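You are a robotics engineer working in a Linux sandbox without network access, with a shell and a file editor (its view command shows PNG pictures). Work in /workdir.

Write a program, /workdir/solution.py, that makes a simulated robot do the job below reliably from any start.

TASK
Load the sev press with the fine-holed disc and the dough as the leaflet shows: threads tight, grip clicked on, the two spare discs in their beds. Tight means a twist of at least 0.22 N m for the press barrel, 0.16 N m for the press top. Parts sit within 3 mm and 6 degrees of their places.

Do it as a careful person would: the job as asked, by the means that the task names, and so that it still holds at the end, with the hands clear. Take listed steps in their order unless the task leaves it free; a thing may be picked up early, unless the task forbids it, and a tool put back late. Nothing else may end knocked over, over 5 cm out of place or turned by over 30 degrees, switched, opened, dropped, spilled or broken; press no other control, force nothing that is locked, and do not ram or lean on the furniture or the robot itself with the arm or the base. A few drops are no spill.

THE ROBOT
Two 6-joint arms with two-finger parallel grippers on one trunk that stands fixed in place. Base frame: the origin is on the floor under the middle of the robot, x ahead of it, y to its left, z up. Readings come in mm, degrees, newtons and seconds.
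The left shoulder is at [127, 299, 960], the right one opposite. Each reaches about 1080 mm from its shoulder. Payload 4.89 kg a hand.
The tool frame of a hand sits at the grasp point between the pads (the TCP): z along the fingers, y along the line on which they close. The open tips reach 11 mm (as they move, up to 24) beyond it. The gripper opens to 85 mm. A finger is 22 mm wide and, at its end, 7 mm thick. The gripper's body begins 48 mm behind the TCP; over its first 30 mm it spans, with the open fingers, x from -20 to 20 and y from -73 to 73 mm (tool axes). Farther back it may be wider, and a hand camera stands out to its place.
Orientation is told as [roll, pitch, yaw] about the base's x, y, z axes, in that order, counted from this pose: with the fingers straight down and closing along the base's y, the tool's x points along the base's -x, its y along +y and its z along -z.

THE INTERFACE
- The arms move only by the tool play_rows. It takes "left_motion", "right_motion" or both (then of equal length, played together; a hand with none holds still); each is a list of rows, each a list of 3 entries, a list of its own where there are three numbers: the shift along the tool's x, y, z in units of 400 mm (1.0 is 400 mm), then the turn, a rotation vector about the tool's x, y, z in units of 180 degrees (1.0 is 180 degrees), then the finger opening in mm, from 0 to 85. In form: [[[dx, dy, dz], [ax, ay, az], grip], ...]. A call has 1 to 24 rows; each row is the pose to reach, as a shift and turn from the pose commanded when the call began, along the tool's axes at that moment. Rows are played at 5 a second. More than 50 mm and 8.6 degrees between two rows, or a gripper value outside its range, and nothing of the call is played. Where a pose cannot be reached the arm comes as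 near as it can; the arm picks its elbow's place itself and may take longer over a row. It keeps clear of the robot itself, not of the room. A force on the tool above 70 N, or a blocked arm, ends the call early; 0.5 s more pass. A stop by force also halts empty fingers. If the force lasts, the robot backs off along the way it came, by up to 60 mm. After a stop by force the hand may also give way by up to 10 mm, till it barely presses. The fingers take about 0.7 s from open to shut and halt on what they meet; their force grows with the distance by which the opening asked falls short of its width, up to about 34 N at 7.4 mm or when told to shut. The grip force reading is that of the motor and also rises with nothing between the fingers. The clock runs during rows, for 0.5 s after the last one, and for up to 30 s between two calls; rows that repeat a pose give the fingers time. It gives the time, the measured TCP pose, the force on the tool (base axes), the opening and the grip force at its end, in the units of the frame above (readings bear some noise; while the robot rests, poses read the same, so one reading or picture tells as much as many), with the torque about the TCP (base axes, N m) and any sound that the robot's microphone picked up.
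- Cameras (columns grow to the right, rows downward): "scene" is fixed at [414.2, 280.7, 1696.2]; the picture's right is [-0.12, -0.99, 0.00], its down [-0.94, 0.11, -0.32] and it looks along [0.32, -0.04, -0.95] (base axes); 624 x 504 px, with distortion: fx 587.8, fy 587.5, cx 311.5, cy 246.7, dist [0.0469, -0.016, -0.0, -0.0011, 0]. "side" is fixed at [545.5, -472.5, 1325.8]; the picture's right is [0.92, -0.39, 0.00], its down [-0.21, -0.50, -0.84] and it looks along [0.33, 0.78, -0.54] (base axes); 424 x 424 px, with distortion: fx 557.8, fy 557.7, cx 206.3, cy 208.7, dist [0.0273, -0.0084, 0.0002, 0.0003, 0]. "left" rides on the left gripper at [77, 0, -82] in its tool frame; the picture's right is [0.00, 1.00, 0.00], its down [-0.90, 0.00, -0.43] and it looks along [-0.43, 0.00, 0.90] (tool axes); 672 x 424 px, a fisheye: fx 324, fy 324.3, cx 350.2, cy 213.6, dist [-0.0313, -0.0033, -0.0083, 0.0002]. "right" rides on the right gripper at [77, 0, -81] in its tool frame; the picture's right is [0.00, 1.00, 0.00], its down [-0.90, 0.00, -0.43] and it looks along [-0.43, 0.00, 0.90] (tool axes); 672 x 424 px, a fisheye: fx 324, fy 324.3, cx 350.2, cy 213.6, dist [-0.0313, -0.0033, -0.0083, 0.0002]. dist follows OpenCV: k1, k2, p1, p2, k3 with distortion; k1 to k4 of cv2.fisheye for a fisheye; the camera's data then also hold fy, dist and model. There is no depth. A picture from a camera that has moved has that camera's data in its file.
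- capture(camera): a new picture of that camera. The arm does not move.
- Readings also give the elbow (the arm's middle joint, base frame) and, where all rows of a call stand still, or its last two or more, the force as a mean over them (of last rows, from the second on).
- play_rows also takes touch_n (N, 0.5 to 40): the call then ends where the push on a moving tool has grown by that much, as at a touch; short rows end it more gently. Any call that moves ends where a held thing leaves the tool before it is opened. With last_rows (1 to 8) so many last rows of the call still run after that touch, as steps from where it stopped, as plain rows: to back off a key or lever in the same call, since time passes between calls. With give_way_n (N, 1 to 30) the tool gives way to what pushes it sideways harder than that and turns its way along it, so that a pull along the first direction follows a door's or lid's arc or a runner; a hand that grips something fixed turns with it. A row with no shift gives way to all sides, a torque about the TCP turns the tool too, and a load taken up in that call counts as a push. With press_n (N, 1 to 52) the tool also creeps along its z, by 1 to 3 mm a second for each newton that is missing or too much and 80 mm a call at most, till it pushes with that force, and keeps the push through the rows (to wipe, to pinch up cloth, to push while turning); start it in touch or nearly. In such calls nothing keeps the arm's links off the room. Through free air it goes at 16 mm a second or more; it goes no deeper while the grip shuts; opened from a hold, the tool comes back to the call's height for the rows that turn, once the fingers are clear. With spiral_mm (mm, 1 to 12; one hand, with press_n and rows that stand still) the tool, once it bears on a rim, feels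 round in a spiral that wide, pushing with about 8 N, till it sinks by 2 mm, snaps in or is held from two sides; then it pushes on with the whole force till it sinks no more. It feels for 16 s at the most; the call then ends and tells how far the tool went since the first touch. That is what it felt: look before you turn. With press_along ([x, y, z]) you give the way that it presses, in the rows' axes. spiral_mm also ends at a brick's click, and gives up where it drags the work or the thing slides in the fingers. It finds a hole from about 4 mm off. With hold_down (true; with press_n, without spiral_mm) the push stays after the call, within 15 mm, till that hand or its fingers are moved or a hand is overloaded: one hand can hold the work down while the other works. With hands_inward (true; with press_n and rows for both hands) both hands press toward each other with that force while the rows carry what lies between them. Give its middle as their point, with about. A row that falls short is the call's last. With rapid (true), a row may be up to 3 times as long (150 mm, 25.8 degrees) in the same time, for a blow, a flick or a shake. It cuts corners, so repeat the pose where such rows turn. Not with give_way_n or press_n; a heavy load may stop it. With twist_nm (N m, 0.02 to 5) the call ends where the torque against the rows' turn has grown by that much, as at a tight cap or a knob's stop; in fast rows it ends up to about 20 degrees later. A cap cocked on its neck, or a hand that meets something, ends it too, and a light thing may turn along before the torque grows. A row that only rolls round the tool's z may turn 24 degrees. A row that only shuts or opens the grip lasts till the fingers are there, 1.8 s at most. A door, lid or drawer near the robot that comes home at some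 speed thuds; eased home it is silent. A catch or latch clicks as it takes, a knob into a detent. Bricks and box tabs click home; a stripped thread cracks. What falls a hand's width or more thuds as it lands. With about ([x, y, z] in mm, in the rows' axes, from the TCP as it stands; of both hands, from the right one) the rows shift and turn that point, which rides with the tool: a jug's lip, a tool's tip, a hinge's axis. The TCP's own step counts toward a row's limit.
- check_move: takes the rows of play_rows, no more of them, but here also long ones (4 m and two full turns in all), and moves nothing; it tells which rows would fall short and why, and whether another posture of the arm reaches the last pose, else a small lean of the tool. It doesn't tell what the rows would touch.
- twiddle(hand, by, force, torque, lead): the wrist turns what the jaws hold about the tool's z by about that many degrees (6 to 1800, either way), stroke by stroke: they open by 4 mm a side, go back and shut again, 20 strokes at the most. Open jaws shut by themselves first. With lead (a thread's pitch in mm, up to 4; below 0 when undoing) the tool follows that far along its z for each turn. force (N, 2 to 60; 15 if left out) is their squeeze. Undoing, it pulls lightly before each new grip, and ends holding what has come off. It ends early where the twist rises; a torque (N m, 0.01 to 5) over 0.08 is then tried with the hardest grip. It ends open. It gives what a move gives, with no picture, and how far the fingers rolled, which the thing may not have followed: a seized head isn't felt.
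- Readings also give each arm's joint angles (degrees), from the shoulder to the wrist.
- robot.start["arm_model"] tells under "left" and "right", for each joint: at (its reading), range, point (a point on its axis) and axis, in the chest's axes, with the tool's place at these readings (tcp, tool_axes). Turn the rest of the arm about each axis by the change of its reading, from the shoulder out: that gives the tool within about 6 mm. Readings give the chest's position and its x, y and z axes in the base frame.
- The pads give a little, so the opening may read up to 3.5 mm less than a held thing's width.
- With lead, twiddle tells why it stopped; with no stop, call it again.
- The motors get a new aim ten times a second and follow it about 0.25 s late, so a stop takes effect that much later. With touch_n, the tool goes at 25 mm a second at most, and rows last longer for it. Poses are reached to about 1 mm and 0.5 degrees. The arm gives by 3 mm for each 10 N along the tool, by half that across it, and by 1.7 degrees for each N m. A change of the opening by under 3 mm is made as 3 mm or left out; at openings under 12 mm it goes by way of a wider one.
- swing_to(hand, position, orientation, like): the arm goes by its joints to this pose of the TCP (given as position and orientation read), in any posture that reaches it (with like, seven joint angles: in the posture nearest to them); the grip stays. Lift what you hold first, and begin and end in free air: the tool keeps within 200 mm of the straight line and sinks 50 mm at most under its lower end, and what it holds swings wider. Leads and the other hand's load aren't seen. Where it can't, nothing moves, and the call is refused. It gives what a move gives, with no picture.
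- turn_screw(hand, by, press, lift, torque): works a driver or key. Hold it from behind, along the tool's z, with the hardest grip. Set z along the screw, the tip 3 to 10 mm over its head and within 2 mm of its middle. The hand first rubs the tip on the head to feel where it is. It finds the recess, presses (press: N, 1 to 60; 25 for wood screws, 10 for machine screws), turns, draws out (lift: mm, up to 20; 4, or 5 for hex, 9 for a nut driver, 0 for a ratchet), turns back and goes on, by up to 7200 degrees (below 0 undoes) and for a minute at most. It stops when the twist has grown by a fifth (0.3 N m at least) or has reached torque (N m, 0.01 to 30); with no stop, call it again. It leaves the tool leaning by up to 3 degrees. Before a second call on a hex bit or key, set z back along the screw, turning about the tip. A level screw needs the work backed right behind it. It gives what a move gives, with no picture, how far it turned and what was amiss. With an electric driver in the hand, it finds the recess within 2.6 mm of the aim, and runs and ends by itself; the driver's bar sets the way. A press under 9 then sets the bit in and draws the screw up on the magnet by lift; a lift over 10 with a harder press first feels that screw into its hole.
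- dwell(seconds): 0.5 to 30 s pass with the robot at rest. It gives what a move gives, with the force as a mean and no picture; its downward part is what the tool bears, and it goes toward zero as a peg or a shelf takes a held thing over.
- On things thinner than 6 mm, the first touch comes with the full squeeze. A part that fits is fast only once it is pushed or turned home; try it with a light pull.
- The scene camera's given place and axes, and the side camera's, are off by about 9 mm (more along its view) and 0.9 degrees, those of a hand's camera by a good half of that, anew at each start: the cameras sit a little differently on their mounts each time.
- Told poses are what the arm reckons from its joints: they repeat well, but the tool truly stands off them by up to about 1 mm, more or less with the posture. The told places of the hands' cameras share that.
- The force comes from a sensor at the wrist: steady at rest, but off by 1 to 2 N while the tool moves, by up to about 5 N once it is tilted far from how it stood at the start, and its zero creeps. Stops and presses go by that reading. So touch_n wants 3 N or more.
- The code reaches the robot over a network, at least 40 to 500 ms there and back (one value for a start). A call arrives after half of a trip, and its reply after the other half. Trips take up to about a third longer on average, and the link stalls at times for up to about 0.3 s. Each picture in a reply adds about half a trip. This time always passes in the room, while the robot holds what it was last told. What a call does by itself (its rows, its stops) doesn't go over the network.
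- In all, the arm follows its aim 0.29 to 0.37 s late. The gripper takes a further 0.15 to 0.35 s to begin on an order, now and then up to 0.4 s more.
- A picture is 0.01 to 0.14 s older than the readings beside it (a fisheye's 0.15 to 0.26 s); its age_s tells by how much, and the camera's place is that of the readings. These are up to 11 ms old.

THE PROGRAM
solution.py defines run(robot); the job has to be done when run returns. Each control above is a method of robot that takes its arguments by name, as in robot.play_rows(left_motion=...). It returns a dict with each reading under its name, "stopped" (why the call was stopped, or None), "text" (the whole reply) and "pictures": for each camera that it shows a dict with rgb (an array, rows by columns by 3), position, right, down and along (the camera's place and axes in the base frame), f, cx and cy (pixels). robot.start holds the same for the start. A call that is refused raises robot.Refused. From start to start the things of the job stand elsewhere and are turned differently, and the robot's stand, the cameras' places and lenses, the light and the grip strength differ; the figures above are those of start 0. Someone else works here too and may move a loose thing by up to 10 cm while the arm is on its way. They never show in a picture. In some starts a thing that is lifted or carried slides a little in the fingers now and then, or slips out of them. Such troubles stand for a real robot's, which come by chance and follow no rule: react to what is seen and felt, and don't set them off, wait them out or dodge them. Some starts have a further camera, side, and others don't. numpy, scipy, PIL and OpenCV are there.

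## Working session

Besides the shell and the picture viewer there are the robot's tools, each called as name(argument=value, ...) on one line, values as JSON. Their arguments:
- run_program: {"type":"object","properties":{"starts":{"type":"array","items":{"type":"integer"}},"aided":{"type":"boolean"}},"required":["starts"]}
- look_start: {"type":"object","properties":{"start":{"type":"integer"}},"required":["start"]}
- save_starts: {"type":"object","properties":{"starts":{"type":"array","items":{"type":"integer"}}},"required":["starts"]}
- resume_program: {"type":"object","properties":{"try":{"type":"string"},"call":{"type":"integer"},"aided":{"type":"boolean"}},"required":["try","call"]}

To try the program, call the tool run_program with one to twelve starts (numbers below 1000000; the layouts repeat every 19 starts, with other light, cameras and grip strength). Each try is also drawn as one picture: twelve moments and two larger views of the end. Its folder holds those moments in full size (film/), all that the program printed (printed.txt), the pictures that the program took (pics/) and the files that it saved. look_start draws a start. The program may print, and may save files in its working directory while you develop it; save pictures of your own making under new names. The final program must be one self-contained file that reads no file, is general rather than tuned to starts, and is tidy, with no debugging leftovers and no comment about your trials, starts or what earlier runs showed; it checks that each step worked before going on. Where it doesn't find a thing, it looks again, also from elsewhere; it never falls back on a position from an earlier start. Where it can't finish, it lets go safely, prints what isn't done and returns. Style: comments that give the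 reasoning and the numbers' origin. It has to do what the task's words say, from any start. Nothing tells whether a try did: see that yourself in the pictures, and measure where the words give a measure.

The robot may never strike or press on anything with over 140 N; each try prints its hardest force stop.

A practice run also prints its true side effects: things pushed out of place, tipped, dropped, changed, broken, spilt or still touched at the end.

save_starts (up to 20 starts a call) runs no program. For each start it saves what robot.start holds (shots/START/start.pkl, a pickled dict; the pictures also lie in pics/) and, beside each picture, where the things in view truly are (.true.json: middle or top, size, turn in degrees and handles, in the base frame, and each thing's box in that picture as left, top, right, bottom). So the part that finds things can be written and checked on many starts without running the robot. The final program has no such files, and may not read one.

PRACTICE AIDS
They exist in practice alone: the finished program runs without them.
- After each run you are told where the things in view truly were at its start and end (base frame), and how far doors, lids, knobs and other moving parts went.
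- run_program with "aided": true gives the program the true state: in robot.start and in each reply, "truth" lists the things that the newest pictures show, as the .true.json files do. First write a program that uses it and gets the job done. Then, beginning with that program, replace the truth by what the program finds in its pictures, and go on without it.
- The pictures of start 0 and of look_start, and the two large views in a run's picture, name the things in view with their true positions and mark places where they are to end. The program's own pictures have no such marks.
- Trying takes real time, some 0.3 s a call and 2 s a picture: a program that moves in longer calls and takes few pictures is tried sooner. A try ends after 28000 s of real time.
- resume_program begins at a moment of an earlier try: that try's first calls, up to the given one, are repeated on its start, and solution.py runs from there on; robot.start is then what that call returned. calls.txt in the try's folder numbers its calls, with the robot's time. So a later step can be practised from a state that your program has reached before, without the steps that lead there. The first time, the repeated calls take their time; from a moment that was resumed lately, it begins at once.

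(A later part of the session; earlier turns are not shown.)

```bash
cd /workdir && cat src/d_*.py src/e_*.py src/f_*.py
```

```text
# ---------------------------------------------------------------- finding things on the table

CELL = 2.0
GRID = np.stack(np.meshgrid(np.arange(520, 1200, CELL), np.arange(-220, 700, CELL), 0.0, indexing="ij"), -1)[:, :, 0]
# A part on its side has its axis this far from upright; plunger and grip rest on ends of unlike size.
LYING_TILT = {"barrel": 90.0, "dough": 90.0, "plunger": 98.6, "grip": 71.0}
LEAST_MATCH = 0.62  # a part matches about 0.9 of its edges, another thing's outline about half


def is_disc(part):
    return part.name.endswith("disc")


def is_lying(pose):
    return 45 < pose.tilt < 135


def middle(part, pose):
    points = body(part)
    return pose.of((points.min(0) + points.max(0)) / 2)


def end_for_end(part, pose):
    """A part whose ends look alike, described with the other end as its underside."""
    return pose @ Pose(body(part)[:, 2].max() * UP, turn(vec(180, 0, 0)))


def spun_in_place(part, pose, angle):
    return pose.spun(angle).shifted(middle(part, pose) - middle(part, pose.spun(angle)))


def resting(part, z, tilt=0.0):
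    """The part at rest on a top at height z, in all its turns, 10 degrees apart."""
    axes = turn(vec(0, tilt, 0))
    lowest = (body(part) @ axes[2]).min() if tilt else 0.0
    period = {0: part.period, 90: 180}.get(tilt, 360)
    return [Pose((z - lowest) * UP, axes).spun(yaw) for yaw in range(0, period or 1, 10)]


def table_map(views, z, warmths, values):
    """For each cell of the grid at height z, the mean over the views of a value given to its warmth."""
    seen, total = 0.1, 0.0
    for view in views:
        pixels = view.project(GRID + z * UP)
        usable = sample(view.usable, pixels)
        total = total + usable * np.interp(sample(view.warmth, pixels), warmths, values)
        seen = seen + usable
    return total / seen


def likely_places(views, part, poses, count):
    """Places where the part's footprint, in one of the poses, is coloured and a band round it isn't."""
    widest = max(part.solids, key=lambda solid: np.ptp(solid[:, 0]))
    # The table's warmth stays under 0.06. Wood has 0.15 (in a glare) to 0.4, brass up to 0.7; that
    # step sets the discs off from their board. Squaring quells what only some views put in a cell.
    wood = 0.75 if is_disc(part) else 1.0
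    coloured = table_map(views, poses[0].of(widest)[:, 2].mean(), (0.06, 0.16, 0.4, 0.6), (0, wood, wood, 1)) ** 2
    scores = []
    for pose in poses:
        cells = (pose.of(body(part)) - middle(part, pose))[:, 1::-1] / CELL
        half = int(np.abs(cells).max()) + 8
        inside = np.zeros((2 * half + 1,) * 2, np.float32)
        cv2.fillConvexPoly(inside, cv2.convexHull(np.round(cells + half).astype(np.int32)), 1)
        band = cv2.dilate(inside, cv2.getStructuringElement(cv2.MORPH_ELLIPSE, (11, 11))) - inside
        if part is RING:  # the table shows through it
            cv2.circle(inside, (half, half), int(20 / CELL), 0, -1)
        scores.append(cv2.filter2D(coloured, -1, inside / inside.sum() - band / band.sum()))
    best, which = np.max(scores, 0), np.argmax(scores, 0)
    for _ in range(count):
        cell = np.unravel_index(best.argmax(), best.shape)
        if best[cell] < 0.05:
            return
        best[norm(GRID - GRID[cell]) < 25] = 0
        pose = poses[which[cell]]
        pose = pose.shifted((GRID[cell] - middle(part, pose)) * (1, 1, 0))
        yield pose
        if len(poses) == 36:  # a footprint hardly tells one end from the other
            yield spun_in_place(part, pose, 180)


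def locate(views, part, pose, radius=9.0):
    """The part's pose near a guess, at the same height, and how well its edges match there."""
    turns = is_lying(pose) or part.period and not is_disc(part)
    guesses = [spun_in_place(part, pose, angle) for angle in ((-6, -3, 0, 3, 6) if turns else (0,))]
    return fit(views, part, search(views, part, guesses, radius), SLIDE_SPIN if turns else SLIDE, (3, 2, 2))


def stray_spots(views, table):
    """The middles of the yellow things on which the views agree, up to the barrel's size, largest first.
    The woods' yellowness stays under 0.3; brass has 0.4 to 0.6, the dough a little less."""
    cells = GRID[::2, ::2, None] + np.outer(table + np.arange(0, 160, 4), UP)
    votes = 0.0
    for view in views:
        pixels = view.project(cells.reshape(len(cells), -1, 3))
        votes = votes + sample(view.usable, pixels) * np.interp(sample(view.yellowness, pixels), (0.25, 0.4), (-2, 1))
    labels, count = ndimage.label(ndimage.binary_dilation(votes.reshape(cells.shape[:3]) > 1.3))
    blobs = sorted((cells[labels == n + 1] for n in range(count)), key=len, reverse=True)
    return [blob.mean(0) for blob in blobs if 25 < np.ptp(blob[:, :2], axis=0).max() < 140]


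def locate_anyhow(views, part, spot, table):
    """The pose of a part that has fallen, however it lies, and its match. The spot is the middle of its
    first solid. What lies flat on something of known height is set on that exactly."""
    found = []
    for tilt in range(0, 61 if is_disc(part) else 181, 15):
        turns = itertools.product(np.linspace(0, 360, int(24 * np.sin(np.radians(tilt))) + 1, endpoint=False),
                                  (0, 20, 40) if part is RING else (0,))
        axes = [turn(yaw * UP) @ turn(vec(0, tilt, 0)) @ turn(spin * UP) for yaw, spin in turns]
        guess = search(views, part, [Pose(spot - R @ part.solids[0].mean(0), R) for R in axes], 12, 3.0, np.eye(3))
        found.append(fit(views, part, guess, np.eye(6), (8, 5, 3, 2, 2)))
    pose, match = max(found, key=lambda candidate: candidate[1])
    if LYING_TILT.get(part.name) == 90 and pose.tilt > 90:
        pose = end_for_end(part, pose)
    for z in table + vec(0, BOARD_HEIGHT, POST_HEIGHT, STAND_HEIGHT):
        if pose.tilt < 3 and abs(pose.p[2] - z) < 2:
            return fit(views, part, upright(pose.p, pose.yaw).at_height(z), SLIDE_SPIN)[0], match
    if is_lying(pose):
        pose = Pose(pose.p, turn(pose.heading * UP) @ turn(vec(0, pose.tilt, 0)))
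    return pose, match


def slid_to(view, part, tool, in_hand):
    """A held part's pose in the tool's axes, after it may have slid along the pads or turned on them."""
    ways, pads, believed = tool.R.T, vec(0, 0, 10), tool @ in_hand
    shifts = np.c_[ways, np.zeros((3, 3))]
    guesses = [tool @ Pose(pads, turn(vec(0, angle, 0))) @ in_hand.shifted(-pads) for angle in range(-12, 13, 2)]
    near, near_match = fit([view], part, believed, shifts, (3, 2, 2))
    seen, match = fit([view], part, search([view], part, guesses, 10, 1.0, ways[[0, 2]]),
                      np.vstack([shifts, np.r_[0, 0, 0, ways[1]]]), (3, 2, 2))
    if match < near_match + 0.1:
        seen, match = near, near_match
    # One view errs by up to 2.5 mm along its rays, so only a change across them counts.
    old, new = believed.of(body(part)), seen.of(body(part))
    across = norm(np.cross(new - old, unit(old - view.camera.p))).max()
    return tool.inverse() @ seen if match > 0.7 and across > 1.6 else in_hand


def find_stand(views):
    """The stand's rough pose. The camera need not be calibrated, so each view judges it alone."""
    guesses = []
    for guess in likely_places(views, STAND, resting(STAND, TABLE_HEIGHT), 4):
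        pose, _ = locate(views, STAND, guess)
        guesses.append((sorted(fit([view], STAND, pose, SHIFT_SPIN)[1] for view in views)[-2], pose))
    match, pose = max(guesses, key=lambda guess: guess[0], default=(0, None))
    if match < 0.8:  # turned end for end, it still matches 0.7
        raise Trouble("the stand is not to be seen")
    return pose


def calibrate_roughly(views, stand):
    """Finds the stand in each view alone, and then the one pose and camera mount that explain them all."""
    marks, seen = STAND.solids[0][::16], []
    for view in views:
        alone, match = fit([view], STAND, locate([view], STAND, stand, 30)[0], np.eye(6))
        if match > 0.7:
            seen.append((view, view.project(alone.of(marks))))
    if len(seen) < 4:
        raise Trouble("too few views show the stand")

    def misses(guess):
        views[0].mount[:6] = guess[4:]
        pose = stand.shifted(guess[:3]).spun(guess[3])
        return np.r_[np.ravel([view.project(pose.of(marks)) - pixels for view, pixels in seen]), guess[4:] / 10]

    best = least_squares(misses, np.zeros(10), loss="soft_l1").x
    views[0].mount[:6] = best[4:]
    return fit(views, STAND, stand.shifted(best[:3]).spun(best[3]), SHIFT_SPIN, calibrate=True)


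def sightings(views, part, z, tilt=0.0):
    """(match, part, pose) for each place where the part seems to rest on a top at height z."""
    for guess in likely_places(views, part, resting(part, z, tilt), 14):
        pose, match = locate(views, part, guess, 22 if part is LEAFLET else 9)  # a slope's footprint is vague
        if match > LEAST_MATCH:
            yield match, part, pose


def disc_sightings(views, z):
    """From afar the fine holes hardly show, so a disc without a clear star or slots is the fine one."""
    for match, disc, pose in sightings(views, DISCS["fine-holed"], z):
        read, turned, likeness = max((read_disc(view, pose) for view in views), key=lambda guess: guess[2])
        yield (match, read, turned) if likeness > 0.42 else (match, disc, pose)


# ---------------------------------------------------------------- the hand

CAMERA_PLACE = vec(76.9, 0, -81.4)  # in the tool's axes


class Hand:
    """One arm. Rows count from the pose last commanded, the aim. A free move ends some 0.3 mm off it,
    by chance, so the aim is reckoned on and only nudged by the readings. After a stop, or where the
    two disagree, it is taken from the reading."""

    def __init__(self, robot, side):
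        self.robot, self.side = robot, side
        self.mount, self.frame_offsets = np.zeros(9), []
        self.opening, self.snapped = 85.0, False
        self.read(robot.start)

    def read(self, reply, aim=None):
        def value(name):
            return np.array(reply[f"{self.side}_{name}"], float)

        axes = Rotation.from_euler("xyz", value("orientation"), degrees=True).as_matrix() @ FINGERS_DOWN
        self.pose = self.aim = Pose(value("position"), axes)
        self.force, self.torque = value("ft_force"), value("wrist_torque")
        self.width, self.squeeze = float(value("grip_width")), float(value("grip_force"))
        self.stopped = reply.get("stopped")
        self.snapped |= any(sound in str(reply.get("heard")) for sound in ("snap", "click"))
        if aim and not self.stopped:
            shift, twist = self.pose.p - aim.p, turn_between(aim.R, axes)
            if norm(shift) < 1.4 and norm(twist) < 0.8:
                self.aim = Pose(aim.p + 0.15 * shift, aim.R @ turn(0.15 * twist))

    def rows(self, poses):
        return [[(self.aim.into(pose.p) / 400).tolist(), (turn_between(self.aim.R, pose.R) / 180).tolist(),
                 float(self.opening)] for pose in poses]

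    def play(self, poses, **options):
        """Plays the poses as rows. Gives the reason if that was stopped."""
        for first in range(0, len(poses), 24):
            batch = poses[first:first + 24]
            self.read(self.robot.play_rows(**{f"{self.side}_motion": self.rows(batch)}, **options), batch[-1])
            if self.stopped:
                break
        return self.stopped

    def move(self, target, step=20.0, sweep=8.0, **options):
        return self.play(line(self.aim, target, step, sweep)[1:], **options)

    def settle(self, target, point=(0, 0, 0), within=0.7):
        """Goes to the pose, and does so anew till this point of the tool ends near enough to its place."""
        self.move(target, step=6)
        for _ in range(5):
            if norm((target.of(point) - self.pose.of(point))[:2]) < within:
                break
            self.play([target.shifted(vec(0, 0.8, 1.5))] * 2 + [target])

    def lower_to(self, z, force=3.0, step=1.0):
        """Goes straight down, gently. Tells whether the hand met something."""
        return bool(self.move(self.aim.at_height(z), step=step, touch_n=force))

    def push_to(self, z, force):
        """Pushes down to that height, with no more than this force. The arm gives, so it takes a few goes."""
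        for _ in range(5):
            if self.pose.p[2] > z:
                self.lower_to(z - 1, force, step=3)
        self.lift(np.clip(self.force[2] / 2, 0, 8))

    def lift(self, height, step=5.0):
        return self.move(self.aim.raised(height), step=step)

    def open_to(self, opening):
        self.opening = float(np.clip(opening, 0, 85))
        self.play([self.aim] * 2)

    def look(self):
        """A picture from the hand's camera, with the fingers blanked out. The camera's told place and
        the tool's differ by a steady mm or so; that is taken out, so that sight and motion agree."""
        self.play([self.aim])  # a picture is up to 0.26 s older than its pose: come to rest first
        picture = self.robot.capture(camera=self.side)["pictures"][self.side]
        self.frame_offsets.append(self.pose.of(CAMERA_PLACE) - picture["position"])
        self.mount[6:] = np.mean(self.frame_offsets, 0)
        view = View(picture, self.mount)
        for box in corners(hand_boxes(self.width)):
            view.hide(self.pose.of(box))
        return view


# ---------------------------------------------------------------- room for the hand

SHOULDER = vec(60, 420, 960)  # of the left arm; this and the links' lengths are from its arm_model
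FULL_STRETCH = 812.0  # upper arm and forearm are 817 together
CAMERA_BOX = ((20, -25, -125), (102, 25, -72))
WRIST_RADIUS = 62.0


def wrist_joints(tool):
    """The middles of the left arm's three wrist joints, from the forearm out."""
    third = tool.of((0, 0, -242))
    x, y, _ = third - SHOULDER
    swing = np.arctan2(y, x) + np.arcsin(134 / max(np.hypot(x, y), 134))
    leftward = vec(-np.sin(swing), np.cos(swing), 0)
    second = third - 100 * unit(np.cross(tool.R[:, 2], leftward))
    return np.array([second + 134 * leftward, second, third])


def stretch(tool):
    return norm(wrist_joints(tool)[0] - SHOULDER)


def within_reach(tool):
    """The pose, drawn towards the shoulder as far as the arm's length asks."""
    while stretch(tool) > FULL_STRETCH:
        tool = tool.shifted(2 * unit((SHOULDER - tool.p) * (1, 1, 0)))
    return tool


def right_hand_on(point):
    """The right tool's pose for holding an upright rod there from the side, if the arm is long enough.
    Tipped down a little, the hand reaches farther, but its fingers take up more of the rod."""
    mirrored = point * (1, -1, 1)  # the arms are mirror images
    x, y, _ = mirrored - SHOULDER
    yaw = np.degrees(np.arctan2(y, x))
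    for lean in (75, 70):
        axes = tool_axes(yaw, lean)
        tool = Pose(mirrored - 15 * axes[:, 2], axes)
        if stretch(tool) < FULL_STRETCH:
            return Pose(tool.p * (1, -1, 1), tool_axes(-yaw, lean))
    return None


def surface(part):
    """Points 6 to 8 mm apart on the walls of the part's solids."""
    points = []
    for solid in part.solids:
        rim = cv2.convexHull(solid[:, :2].astype(np.float32))[:, 0]
        rim = np.vstack([rim, rim[:1]])
        length = np.r_[0, np.cumsum(norm(np.diff(rim, axis=0)))]
        x, y = (np.interp(np.arange(0, length[-1], 6), length, column) for column in rim.T)
        low, high = solid[:, 2].min(), solid[:, 2].max()
        points += [np.c_[x, y, np.full_like(x, z)] for z in np.linspace(low, high, int((high - low) / 8) + 2)]
    return np.vstack(points)


def over_stand(stand, points, margin=0.0):
    return np.all(np.abs(stand.into(points)[..., :2]) < vec(STAND_LENGTH, STAND_WIDTH) / 2 + margin, -1)


class Scene:
    """What is known to stand where."""

    def __init__(self):
        self.table = TABLE_HEIGHT
        self.poses, self.points = {}, {}
        self.firm_ground = []  # where things have stood; between these places is table for sure

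    def note(self, part, pose):
        self.poses[part.name] = pose
        self.points[part.name] = pose.of(LEAFLET_FACE if part is LEAFLET else surface(part))

    def forget(self, part):
        self.poses.pop(part.name, None)
        self.points.pop(part.name, None)

    def shift_table(self, rise):
        self.table += rise
        self.poses = {name: pose.raised(rise) for name, pose in self.poses.items()}

    def obstacles(self, without=()):
        skipped = [part.name for part in without]
        return np.vstack([np.zeros((0, 3))] + [p for name, p in self.points.items() if name not in skipped])

    def update(self, views, parts):
        """Finds these parts anew and gives their matches. The best are taken first, and each claims its place."""
        found = []
        for part in itertools.filterfalse(is_disc, parts):
            for tilt in {0.0, LYING_TILT.get(part.name, 0.0)}:
                found += sightings(views, part, self.table, tilt)
        if any(map(is_disc, parts)):
            found += [*disc_sightings(views, self.table + POST_HEIGHT), *disc_sightings(views, self.table)]
        wanted, matches, claimed = {part.name for part in parts}, {}, []
        self.firm_ground += list(self.points["stand"][::10])
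        for match, part, pose in sorted(found, key=lambda sighting: -sighting[0]):
            place = middle(part, pose)
            free = not over_stand(self.poses["stand"], place) and all(norm((place - p)[:2]) > 35 for p, _ in claimed)
            if free and part.name in wanted - set(matches):
                matches[part.name] = match
                claimed.append((place, pose.of(body(part))))
                self.note(part, pose)
                if match > 0.75:
                    self.firm_ground.append(place)
                if is_disc(part) and pose.p[2] > self.table + 1:  # its post stays when it goes
                    self.points[f"post of the {part.name}"] = pose.of(circle(25, 0, corners=24))
        # Whatever else is strongly coloured, such as folded clothes, is taken to be 45 mm high.
        views = copy.deepcopy(views)
        for view, solid in itertools.product(views, [s for _, s in claimed] + [self.points["stand"]]):
            view.hide(solid)
        others = GRID[::4, ::4][table_map(views, self.table + 25, (-0.5, -0.4, 0.5, 0.6), (1, 0, 0, 1))[::4, ::4] > 0.8]
        self.points["other things"] = np.vstack([others + (self.table + z) * UP for z in (15, 30, 45)])
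        return matches

    def claim(self, part, pose):
        """Notes a part that was taken for some other thing."""
        self.note(part, pose)
        others = self.points["other things"]
        self.points["other things"] = others[norm((others - middle(part, pose))[:, :2]) > 75]

    def free_places(self, part, poses):
        """(penalty, pose) for these resting poses at a few free spots of the table near the part."""
        here, places = middle(part, self.poses[part.name]) * (1, 1, 0), []
        ground = np.array(self.firm_ground)[:, :2]
        # The table stands square to the robot to within a few degrees, that is 20 mm over this area.
        box = corners(np.array([(ground.min(0) + 20, ground.max(0) - 20)]))[0]
        hull = cv2.convexHull(np.vstack([ground, box]).astype(np.float32))
        others = self.obstacles([part])
        others = cKDTree(others[others[:, 2] < self.table + 50, :2])
        for spot in sorted(GRID[::12, ::12].reshape(-1, 3), key=lambda spot: norm(spot - here)):
            inland = cv2.pointPolygonTest(hull, tuple(spot[:2]), True)
            if inland < 8 or over_stand(self.poses["stand"], spot) or len(places) > 100:
                continue
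            for pose in poses:
                pose = pose.shifted(spot - middle(part, pose) * (1, 1, 0))
                if others.query(pose.of(surface(part))[:, :2])[0].min() > 16:
                    places.append((0.05 * norm(spot - here) + 0.2 * max(0, 40 - inland), pose))
        return places

    def clearance(self, tool, opening, obstacles, load=None):
        """The gap from the hand, its wrist and its load (points in the tool's axes) to the obstacles.
        The table counts too, but not for the fingertips."""
        bulk = [CAMERA_BOX] if load is None else [CAMERA_BOX, (load.min(0), load.max(0))]
        low, high = np.vstack([hand_boxes(opening), bulk]).transpose(1, 0, 2)
        near = tool.into(obstacles[norm(obstacles - tool.p) < 200])[:, None]
        wrist = wrist_joints(tool)
        wrist = np.vstack([wrist, (wrist[1:] + wrist[:-1]) / 2])
        return min(norm(near - np.clip(near, low, high)).min(initial=np.inf),
                   norm(obstacles[::3, None] - wrist).min(initial=np.inf) - WRIST_RADIUS,
                   tool.of(corners(np.array(bulk, float)))[..., 2].min() - self.table,
                   wrist[:, 2].min() - WRIST_RADIUS - self.table)

    def cost(self, tool, opening, obstacles, rise):
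        """How awkward a pose is, from which the hand has to rise by so much: infinite if it won't do.
        Best is an upright, unturned hand with 25 mm of room, on an arm that is neither stretched nor
        folded and doesn't stand out to the left of the table, where a wall may be."""
        wrist, reach = wrist_joints(tool), max(stretch(tool), stretch(tool.raised(rise)))
        last_joint = np.degrees(np.arccos(np.clip(unit(wrist[1] - wrist[2]) @ tool.R[:, 0], -1, 1)))
        if reach > FULL_STRETCH or stretch(tool) < 300 or max(last_joint, abs(tool.yaw)) > 162:
            return np.inf
        gap = self.clearance(tool, opening, obstacles)
        if gap < 1.5:
            return np.inf
        excess = max(0, reach - 785) + max(0, 380 - stretch(tool)) / 3 + max(0, wrist[0, 1] - 670)
        return 200 / min(gap, 25) + 0.6 * (180 - tool.tilt) + 0.03 * abs(tool.yaw) + 0.4 * excess

    def route(self, start, goal, opening, load=None):
        """Up, across and down, at the least height that leaves 15 mm of room."""
        obstacles = self.obstacles()
        lowest = max(start.p[2], goal.p[2])
        for z in np.arange(lowest, max(lowest, self.table + 330) + 1, 10):
            across = [within_reach(pose) for pose in line(start.at_height(z), goal.at_height(z), 28)]
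            if all(self.clearance(pose, opening, obstacles, load) > 15 for pose in across):
                # Each corner is in twice, so that the arm doesn't cut it.
                return line(start, across[0], 20)[1:] + across + line(across[-1], goal, 20)
        raise Trouble("there is no free way for the hand")
```

```bash
cd /workdir && cat src/g_*.py
```

```text
# ---------------------------------------------------------------- taking, carrying and fitting

# How a part is held: the jaws' reading, the height on the part's axis that comes between the pads,
# and how far the tips reach past that point.
Hold = namedtuple("Hold", "width height past")
HOLDS = {"ring": Hold(56.3, 14.5, 4),  # by its round neck, clear of the six-sided foot
         "barrel": Hold(49.5, 90, 15),  # any deeper, and its rim would meet the knuckles
         "dough": Hold(33.8, 48, 10),  # that squeezes with 3.5 N, half of what dents it
         "plunger": Hold(12, 97, 12),
         "top": Hold(57.3, 12, 2.5),  # barely, since the rod comes up through it towards the palm
         "grip": Hold(41.6, 25, 10),
         **{disc.name: Hold(48.8, 1.2, 3.2) for disc in DISCS.values()}}
LYING_HOLDS = {"barrel": Hold(49.5, 66, 8), "dough": Hold(33.8, 36, 8),
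               "plunger": Hold(12, 62, 7), "grip": Hold(41.6, 25, 8)}
DEEP_TOP_HOLD = Hold(57.3, 8, 5)  # for when there is no rod
Grasp = namedtuple("Grasp", "hold yaw lean flipped", defaults=(0, False))

# Place, yaw and lean of the tool for seeing the table's working area from 300 mm above it.
VIEWPOINTS = [((700, 400), 0, 0), ((700, 100), 0, 0), ((870, 130), 0, 10), ((880, 400), 0, 5)]
OTHER_VIEWPOINTS = [((790, 440), -70, -10), ((780, 230), -70, -5), ((760, 100), 70, -5), ((760, 440), 70, 0)]
# Where a part that has caught on a rim is tried next; the seats have about 0.9 mm of play.
FEELING_OFFSETS = np.vstack([np.zeros(3), circle(1.0, 0, corners=6), circle(2.0, 0, corners=12)])
PITCH = 2.0  # of both threads
LOADED_STAND_CENTRE = (-25, 0, 14)  # the press, in the pocket, weighs nearly as much as the stand
STAND_RECESSES = STAND._replace(solids=[])  # these are sharp, while its outer edges are rounded


def as_grasped(part, pose, grasp):
    """The same part in the same place; end for end if the grasp is flipped, and turned like the hand if
    it is round and stands."""
    if grasp.flipped:
        return end_for_end(part, pose)
    return pose if part.period or is_lying(pose) else Pose(pose.p, pose.tipping @ turn(grasp.yaw * UP))


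def jaw_gap(hold):
    """The opening with which the jaws go round a part; the dough is 7 mm wider than it reads."""
    return hold.width + (14 if hold.width > 40 else 24)


def fingertips_at(point, yaw, lean):
    """The tool's pose that puts the tips of the shut fingers at the point."""
    axes = tool_axes(yaw, lean)
    return Pose(point - tip_reach(0) * axes[:, 2], axes)


class Worker:
    """The left hand's skills."""

    def __init__(self, robot):
        self.hand, self.scene = Hand(robot, "left"), Scene()
        self.loose = [*DISCS.values(), RING, BARREL, DOUGH, PLUNGER, TOP, GRIP]
        self.fitted = [STAND]
        self.held = None  # the part in the hand
        self.in_hand = self.taken_from = None  # its pose in the tool's axes, and where it stood
        self.failed_yaw = {}  # of each part's last grasp that didn't hold

    # ---- moving and looking

    def travel(self, goal):
        hand = self.hand
        load = self.in_hand.of(body(self.held)) if self.held else None
        stopped = hand.play(self.scene.route(hand.pose, goal, max(hand.width, hand.opening), load))
        if stopped or norm(hand.pose.p - goal.p) > 8:
            raise Trouble(f"the hand did not arrive ({stopped})")

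    def look_from(self, tool, room):
        """A picture with the open hand at that pose, or so much higher that it has this room."""
        while self.scene.clearance(within_reach(tool), 85, self.scene.obstacles()) < room:
            tool = tool.raised(8)
        if self.scene.clearance(self.hand.pose, 85, self.scene.obstacles()) < 4:
            self.hand.lift(25, step=8)  # the fingers have no room to open down there
        self.hand.opening = 85
        self.travel(within_reach(tool))
        return self.hand.look()

    def overview(self, viewpoints, height=300.0):
        return [self.look_from(Pose(vec(*place, self.scene.table + height), tool_axes(yaw, lean)), 18)
                for place, yaw, lean in viewpoints]

    def inspect(self, point, yaws=(-60, 60)):
        """Close views from unlike sides, beginning with the nearest."""
        yaws = sorted(yaws, key=lambda yaw: abs(yaw - self.hand.pose.yaw))
        return [self.look_from(Pose(point + 45 * UP, tool_axes(yaw)), 18) for yaw in yaws]

    def calibrate(self):
        """Fits the stand and the camera's mount together. Views with the hand turned both ways show the
        mount's shift, views from two heights its tilt. The high ones also tell where it is safe to go low.
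        Sight hardly tells the table's height from the camera's, so that is felt."""
        self.hand.mount[:6], self.scene = 0, Scene()
        far = self.overview(VIEWPOINTS)
        try:
            stand = find_stand(far)
        except Trouble:
            far = self.overview(OTHER_VIEWPOINTS)
            stand = find_stand(far)
        x, y, _ = stand.p
        views = self.overview([((x, y + 17), 90, 0), ((x - 40, y), 0, 20), ((x, y - 17), -90, 0)], 200)
        stand, match = calibrate_roughly(far + views, stand)
        if match < 0.75:
            raise Trouble("the views of the stand disagree")
        self.scene.table = stand.p[2]
        self.scene.note(STAND, stand)
        self.scene.update(far, [*self.loose, LEAFLET])
        views += self.inspect(stand.p + (STAND_HEIGHT + 10) * UP, (-90, 0, 90))
        flat_spot = stand.of((np.mean([*BED_X.values()]), 32, STAND_HEIGHT))
        excess = self.feel_top(flat_spot)
        self.hand.lift(25)
        stand, match = fit(far + views, STAND_RECESSES, stand.raised(excess), SLIDE_SPIN, (8, 6, 4, 3, 2, 2), True)
        if match < 0.7 or abs(excess) > 6:
            raise Trouble("the views of the stand disagree")
        self.scene.shift_table(stand.p[2] - self.scene.table)
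        self.scene.note(STAND, stand)

    def hide(self, views, parts):
        for view, part in itertools.product(views, parts):
            if part.name in self.scene.poses:
                view.hide(self.scene.points[part.name])

    def find(self, part):
        """The part's pose. If that isn't known, the table is looked over, from other sides too."""
        for viewpoints in (VIEWPOINTS, OTHER_VIEWPOINTS):
            if part.name not in self.scene.poses:
                self.survey(part, self.overview(viewpoints))
        if part.name not in self.scene.poses:
            raise Trouble(f"the {part.name} is not to be seen")
        return self.scene.poses[part.name]

    def survey(self, part, views):
        """Finds the loose parts anew. If this one isn't clearly at rest on the table, it may have fallen
        onto something, so each place where it might be gets a close look."""
        scene = self.scene
        self.check_stand(views)
        matches = scene.update(views, self.loose)
        if matches.get(part.name, 0) > 0.8 and not is_disc(part):
            return
        spots = [scene.poses[part.name].of(part.solids[0].mean(0))] if part.name in matches else []
        scene.poses.pop(part.name, None)
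        self.hide(views, [*self.loose, LEAFLET])
        for spot in spots + stray_spots(views, scene.table)[:3]:
            close = self.inspect(spot + (10 + body(part)[:, 2].max()) * UP)
            self.hide(close, [other for other in self.fitted if not is_disc(other) and other is not STAND])
            pose, match = locate_anyhow(close, part, spot, scene.table)
            if is_disc(part):
                read, pose, _ = max((read_disc(view, pose) for view in close), key=lambda guess: guess[2])
                match *= read is part
            if match > 0.72:  # with all six freedoms, other things' edges match up to 0.65
                return scene.claim(part, pose)

    def check_stand(self, views):
        """Sees that the stand is where it was, to within what a single view errs."""
        old = self.scene.poses["stand"]
        self.hide(views, self.fitted[1:])
        pose, match = locate(views, STAND, old)
        if match < 0.5 or norm(pose.p - old.p) > 4 or abs(wrap(pose.yaw - old.yaw)) > 2.5:
            raise StandMoved("the stand is not where it was")

    def refind_stand(self):
        """Finds the stand from afar, and then closely. What is fitted has gone along with it."""
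        views, old = self.overview(VIEWPOINTS), self.scene.poses["stand"]
        guesses = [old, *likely_places(views, STAND, resting(STAND, self.scene.table), 3)]
        pose, match = max((locate(views, STAND, g) for g in guesses if abs(wrap(g.yaw - old.yaw)) < 90),
                          key=lambda found: found[1])
        if match > 0.5:
            self.move_stand(pose)
            views = self.inspect(pose.p + (STAND_HEIGHT + 10) * UP, (-90, 0, 90))
            self.hide(views, self.fitted[1:])
            pose, match = locate(views, STAND, pose)
        if match < LEAST_MATCH:
            raise Trouble("the stand is not to be seen")
        self.move_stand(pose)

    def move_stand(self, pose):
        change = pose @ self.scene.poses["stand"].inverse()
        for part in self.fitted:
            self.scene.note(part, change @ self.scene.poses[part.name])

    # ---- taking a part

    def tool_for(self, part, pose, grasp):
        """The tool's pose for a grasp. Over a lying part the yaw counts from its axis."""
        hold, lean = grasp.hold, np.radians(grasp.lean)
        point = as_grasped(part, pose, grasp).of((0, 0, hold.height))
        corner = hold.past * np.cos(lean) + 11 * abs(np.sin(lean))  # of a tip, below that point
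        if is_lying(pose):
            axes = tool_axes(wrap(grasp.yaw + pose.heading), grasp.lean)
        else:
            axes = pose.tipping @ tool_axes(grasp.yaw, grasp.lean)
            point[2] += corner - hold.past
        floor = pose.of(body(part))[:, 2].min() - DISC_HEIGHT * is_disc(part)  # a disc is drawn by its upper face
        if not (is_disc(part) and abs(floor - self.scene.table - POST_HEIGHT) < 0.5):  # a post is narrower
            point[2] = max(point[2], floor + 0.3 + corner)
        return Pose(point - (tip_reach(hold.width) - hold.past) * axes[:, 2], axes)

    def plan(self, part, grasps, targets, rise, receivers=()):
        """The least awkward pair of a grasp and one of the (penalty, pose) at which the part may end."""
        pose, opening = self.scene.poses[part.name], jaw_gap(grasps[0].hold)
        round_part, round_target = self.scene.obstacles([part]), self.scene.obstacles([part, *receivers])
        tools = [self.tool_for(part, pose, grasp) for grasp in grasps]
        # The hand comes straight down, so its jaws have to be nearly level.
        costs = vec(*(self.scene.cost(t, opening, round_part, 45) if abs(t.R[2, 1]) < 0.15 else np.inf for t in tools))
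        if part.name in self.failed_yaw:
            costs += [15 * np.cos(np.radians(tool.yaw - self.failed_yaw[part.name])) ** 2 for tool in tools]
        least, best = np.inf, None
        for index in np.argsort(costs):
            tool_on_part = as_grasped(part, pose, grasps[index]).inverse() @ tools[index]
            for penalty, target in targets:
                if costs[index] + penalty + 8 < least:  # no pose costs less than 8
                    total = costs[index] + penalty + self.scene.cost(target @ tool_on_part, opening, round_target, rise)
                    if total < least:
                        least, best = total, (grasps[index], target)
        if best is None:
            raise Trouble(f"there is no room to take the {part.name}")
        return best

    def confirm(self, part, views):
        """Notes where the part is now, since it may have been moved."""
        pose, match = locate(views, part, self.scene.poses.pop(part.name))
        if is_disc(part):
            read, pose, likeness = read_disc(views[0], pose)
            match *= read is part and likeness > 0.3
        if match < LEAST_MATCH - 0.1:  # less will do where it is expected
            raise Trouble(f"the {part.name} is not where it was")
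        self.scene.note(part, pose)
        return pose

    def take(self, part, grasp):
        hand = self.hand
        hover = self.tool_for(part, self.scene.poses[part.name], grasp)
        pose = self.confirm(part, [self.look_from(hover.at_height(self.scene.points[part.name][:, 2].max() + 42), 8)])
        tool = self.tool_for(part, pose, grasp)
        hand.opening = jaw_gap(grasp.hold)
        hand.move(within_reach(tool.at_height(hand.pose.p[2])), step=2)
        if hand.move(tool.raised(4), step=5, touch_n=5):
            raise Trouble(f"the hand met something over the {part.name}")
        # The tips reach 3 mm farther as they shut on a disc, and mustn't jam on what it lies on.
        if is_disc(part) and hand.lower_to(tool.p[2] - 4):
            pose = pose.at_height(hand.pose.p[2] - tip_reach(hand.width)) if pose.tilt < 1 else pose
            tool = tool.at_height(hand.pose.p[2] + 3.2)
        hand.move(tool)
        self.grip(part, grasp.hold)
        self.taken_from = as_grasped(part, pose, grasp)
        in_hand = hand.pose.inverse() @ self.taken_from
        self.in_hand = in_hand.shifted(in_hand.of((0, 0, grasp.hold.height)) * (0, -1, 0))  # the jaws centre it
        self.held = part
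        self.scene.forget(part)
        if hand.lift(12):
            raise Trouble(f"the {part.name} did not come up")

    def grip(self, part, hold):
        hand = self.hand
        if part is DOUGH:  # one short stroke from just clear of it, so that the jaws meet it slowly
            hand.open_to(42.5)
            hand.opening = hold.width
            hand.play([hand.aim.raised(1)] * 2)
        else:
            hand.open_to(hold.width - 9)  # 7.4 mm short gives the full force
        if hand.stopped or abs(hand.width - hold.width) > 3.5 or hand.squeeze < 1:
            self.failed_yaw[part.name] = hand.pose.yaw
            hand.open_to(jaw_gap(hold))
            raise Trouble(f"the jaws missed the {part.name}")

    def fetch(self, part, seat, rise, hold=None, receivers=None):
        """Takes the part in a way that suits its seat, and carries it to so far above that. Gives the seat,
        turned as the part is."""
        if is_lying(self.find(part)):
            self.stand_up(part)
        leans = (0,) if is_disc(part) else (0, 10, 20, 30)  # leaning lengthens the reach by 4 mm a degree
        grasps = [Grasp(hold or HOLDS[part.name], yaw, lean) for yaw in range(-150, 151, 10) for lean in leans]
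        targets = [(0, seat.spun(angle)) for angle in range(0, 360, part.period or 20)]
        grasp, target = self.plan(part, grasps, targets, rise, receivers or self.fitted)
        self.take(part, grasp)
        self.carry(target, rise)
        return target

    def stand_up(self, part, ends=None):
        """Takes a lying part with the hand leaning one way and sets it on end by leaning the other way."""
        if part.name not in LYING_HOLDS:
            raise Trouble(f"the {part.name} stands on its edge")
        grasps = [Grasp(LYING_HOLDS[part.name], yaw, lean, flipped) for yaw in (0, 180)
                  for lean in (-55, -45, -30, 30) for flipped in ends or {False, LYING_TILT[part.name] == 90}]
        poses = [upright(self.scene.table * UP, yaw) for yaw in range(0, 360, 30)]
        self.tip_over(part, grasps, self.scene.free_places(part, poses))

    def turn_over(self, part):
        """Sets a part on its other end. Over the table the hand can lean through 90 degrees only, so the
        part is laid down in between, where the second grasp has room too."""
        scene, hold = self.scene, LYING_HOLDS[part.name]
        lying, others, targets = resting(part, scene.table, 90)[0], scene.obstacles([part]), []
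        for penalty, pose in scene.free_places(part, [lying.spun(yaw) for yaw in range(0, 360, 30)]):
            tools = [self.tool_for(part, pose, Grasp(hold, yaw, lean, True)) for yaw, lean in ((0, 30), (180, -45))]
            penalty += min(scene.cost(tool, jaw_gap(hold), others, 45) for tool in tools)
            targets += [(penalty, pose), (penalty, pose @ upright((0, 0, 0), 180))]
        grasps = [Grasp(hold, yaw, lean) for yaw in range(-150, 151, 30) for lean in (-55, -45, 30, 45)]
        self.tip_over(part, grasps, targets)
        self.stand_up(part, [True])

    def tip_over(self, part, grasps, targets):
        grasp, target = self.plan(part, grasps, targets, 60)
        self.take(part, grasp)
        self.put_down(target)

    # ---- with a part in the hand

    def holding(self):
        hand = self.hand
        return self.held and hand.squeeze > 1 and (self.held is DOUGH or hand.width > hand.opening + 3)

    def tool_at(self, target):
        """The tool's pose that puts the held part at the target."""
        return target @ self.in_hand.inverse()

    def check_hold(self):
        """Feels that the part is still held and looks how. Gives the view, without the part."""
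        hand, part = self.hand, self.held
        if not self.holding():
            raise Trouble(f"the {part.name} has slipped out")
        view = hand.look()
        self.in_hand = slid_to(view, SQUEEZED_DOUGH if part is DOUGH else part, hand.pose, self.in_hand)
        if is_disc(part) and part.period:
            read, pose, _ = read_disc(view, hand.pose @ self.in_hand)
            self.in_hand = hand.pose.inverse() @ pose if read is part else self.in_hand
        view.hide((hand.pose @ self.in_hand).of(body(part)))
        return view

    def carry(self, target, height):
        self.travel(within_reach(self.tool_at(target.raised(height))))
        view = self.check_hold()
        if over_stand(self.scene.poses["stand"], target.p):
            self.check_stand([view])

    def insert(self, target, depth):
        """Lowers the held part into a seat of that depth, and gives how far above its target it ends.
        Where it catches on the rim, it is lifted and tried a little aside: rubbing would drag the light
        stand along."""
        hand = self.hand
        for count, offset in enumerate(FEELING_OFFSETS):
            tool = self.tool_at(target)
            hand.settle(tool.raised(depth + 3).shifted(offset), self.in_hand.p)
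            if self.holding():
                hand.lower_to(tool.p[2] - (3 if self.held is DOUGH else 5))
            short = hand.pose.p[2] - tool.p[2]
            if short < depth / 2 and self.holding():
                return short
            hand.lift(3)
            if count % 6 == 0 or not self.holding():
                self.check_hold()
        raise Trouble(f"the {self.held.name} does not go in")

    def put_down(self, target):
        hand, part = self.hand, self.held
        self.carry(target, 22)
        tool = self.tool_at(target)
        hand.move(tool.raised(7), step=5)
        # The lightly held dough slides in the jaws sooner than it is felt.
        met = hand.lower_to(tool.p[2] - (2 if part is DOUGH else 6)) or part is DOUGH
        if not met or not self.holding():
            raise Trouble(f"the {part.name} was not set down")
        self.scene.note(part, target)
        self.release()

    def release(self, by=14.0):
        self.hand.open_to(self.hand.width + by)
        self.held = None

    def let_go(self):
        """After trouble: puts what is still held back where it stood, or failing that, right below."""
        if self.holding():
            with contextlib.suppress(Trouble):
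                self.put_down(self.taken_from)
        if self.holding():
            self.hand.lower_to(self.scene.table, step=3)
        if self.held:
            self.release()

    # ---- turning and pushing

    def screw_on(self, part, torque):
        """Turns a part that rests on its thread clockwise till it is tight."""
        hand, hold = self.hand, HOLDS[part.name]
        tool = self.tool_for(part, self.scene.poses[part.name], Grasp(hold, 150))
        hand.opening = jaw_gap(hold)
        self.travel(within_reach(tool.at_height(hand.pose.p[2])))
        if hand.move(tool.raised(3), step=5, touch_n=5):
            raise Trouble(f"the hand met something over the {part.name}")
        for _ in range(8):  # three turns seat it, and it may take one more to catch the thread
            hand.settle(tool)
            self.grip(part, hold)
            height = hand.pose.p[2]
            # The thread runs at 0.04 N m; a regrip alone changes the reading by up to 0.1.
            seated = hand.move(hand.aim.spun(-250), sweep=6, press_n=5, twist_nm=0.14)
            tool = tool.raised(-np.clip(height - hand.pose.p[2], 0, PITCH * 250 / 360))
            tight = seated and self.tighten(torque)
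            hand.open_to(jaw_gap(hold))
            hand.lift(3)  # takes back the push
            if tight:
                return
        raise Trouble(f"the {part.name} does not tighten")

    def tighten(self, torque):
        """Turns on in small steps and reads the torque at rest. It climbs slowly over the last 25
        degrees of a thread, then by 0.1 N m a degree."""
        hand = self.hand
        end = max(hand.pose.yaw - 70, -155)
        while hand.torque[2] < torque and hand.pose.yaw > end:
            angle = -4 if hand.torque[2] < 0.18 else -1.5
            hand.play([hand.aim.spun(angle / 2)] + [hand.aim.spun(angle)] * 2)
        return hand.torque[2] >= torque

    def feel_top(self, point):
        """Sets the shut fingertips on what should end at this point. Gives how much higher they meet it;
        they go 8 mm lower at most."""
        hand = self.hand
        tools = [fingertips_at(point, 0, lean) for lean in (0, 3, 6, 10)]
        tool = next((t for t in tools if stretch(t.raised(10)) < FULL_STRETCH), tools[-1])
        self.travel(within_reach(tool.raised(32)))
        hand.open_to(0)
        if not hand.move(tool.raised(6), step=5, touch_n=3):
            hand.lower_to(tool.p[2] - 8)
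        return hand.pose.p[2] - tool.p[2]

    def push_stand(self, shift):
        """Slides the stand along one of its axes with the shut fingers. They push towards its centre of
        weight, so that it hardly turns."""
        hand, scene, stand = self.hand, self.scene, self.scene.poses["stand"]
        inward = max([*np.eye(3)[:2], *-np.eye(3)[:2]], key=lambda axis: stand.R @ axis @ shift)
        way = stand.R @ inward
        shift = way * (way @ shift)
        face = stand.of(np.where(inward, -inward * (STAND_LENGTH, STAND_WIDTH, 0) / 2, LOADED_STAND_CENTRE))
        tools = [fingertips_at(face - 24 * way, yaw, lean)
                 for yaw in range(-150, 151, 15) for lean in range(-30, 31, 15)]
        near, far = scene.obstacles() - 10 * way, scene.obstacles(self.fitted) - shift
        costs = [scene.cost(tool, 0, np.vstack([near, far]), 40) for tool in tools]
        if min(costs) == np.inf:
            raise Trouble("there is no room to push the stand")
        tool = tools[np.argmin(costs)]
        self.travel(within_reach(tool.at_height(hand.pose.p[2])))
        hand.open_to(0)
        self.travel(tool.raised(30))
        if hand.lower_to(tool.p[2], force=5, step=4) or not hand.move(tool.shifted(25 * way), step=2, touch_n=3):
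            raise Trouble("the fingers did not come to the stand's side")
        hand.move(hand.aim.shifted(shift + 6 * way), step=2.5)  # the arm gives 6 mm before the stand slides
        self.move_stand(stand.shifted(shift))
        hand.move(hand.aim.shifted(-15 * way), step=4)
        self.travel(within_reach(hand.pose.at_height(stand.p[2] + 260)))
        self.refind_stand()
```

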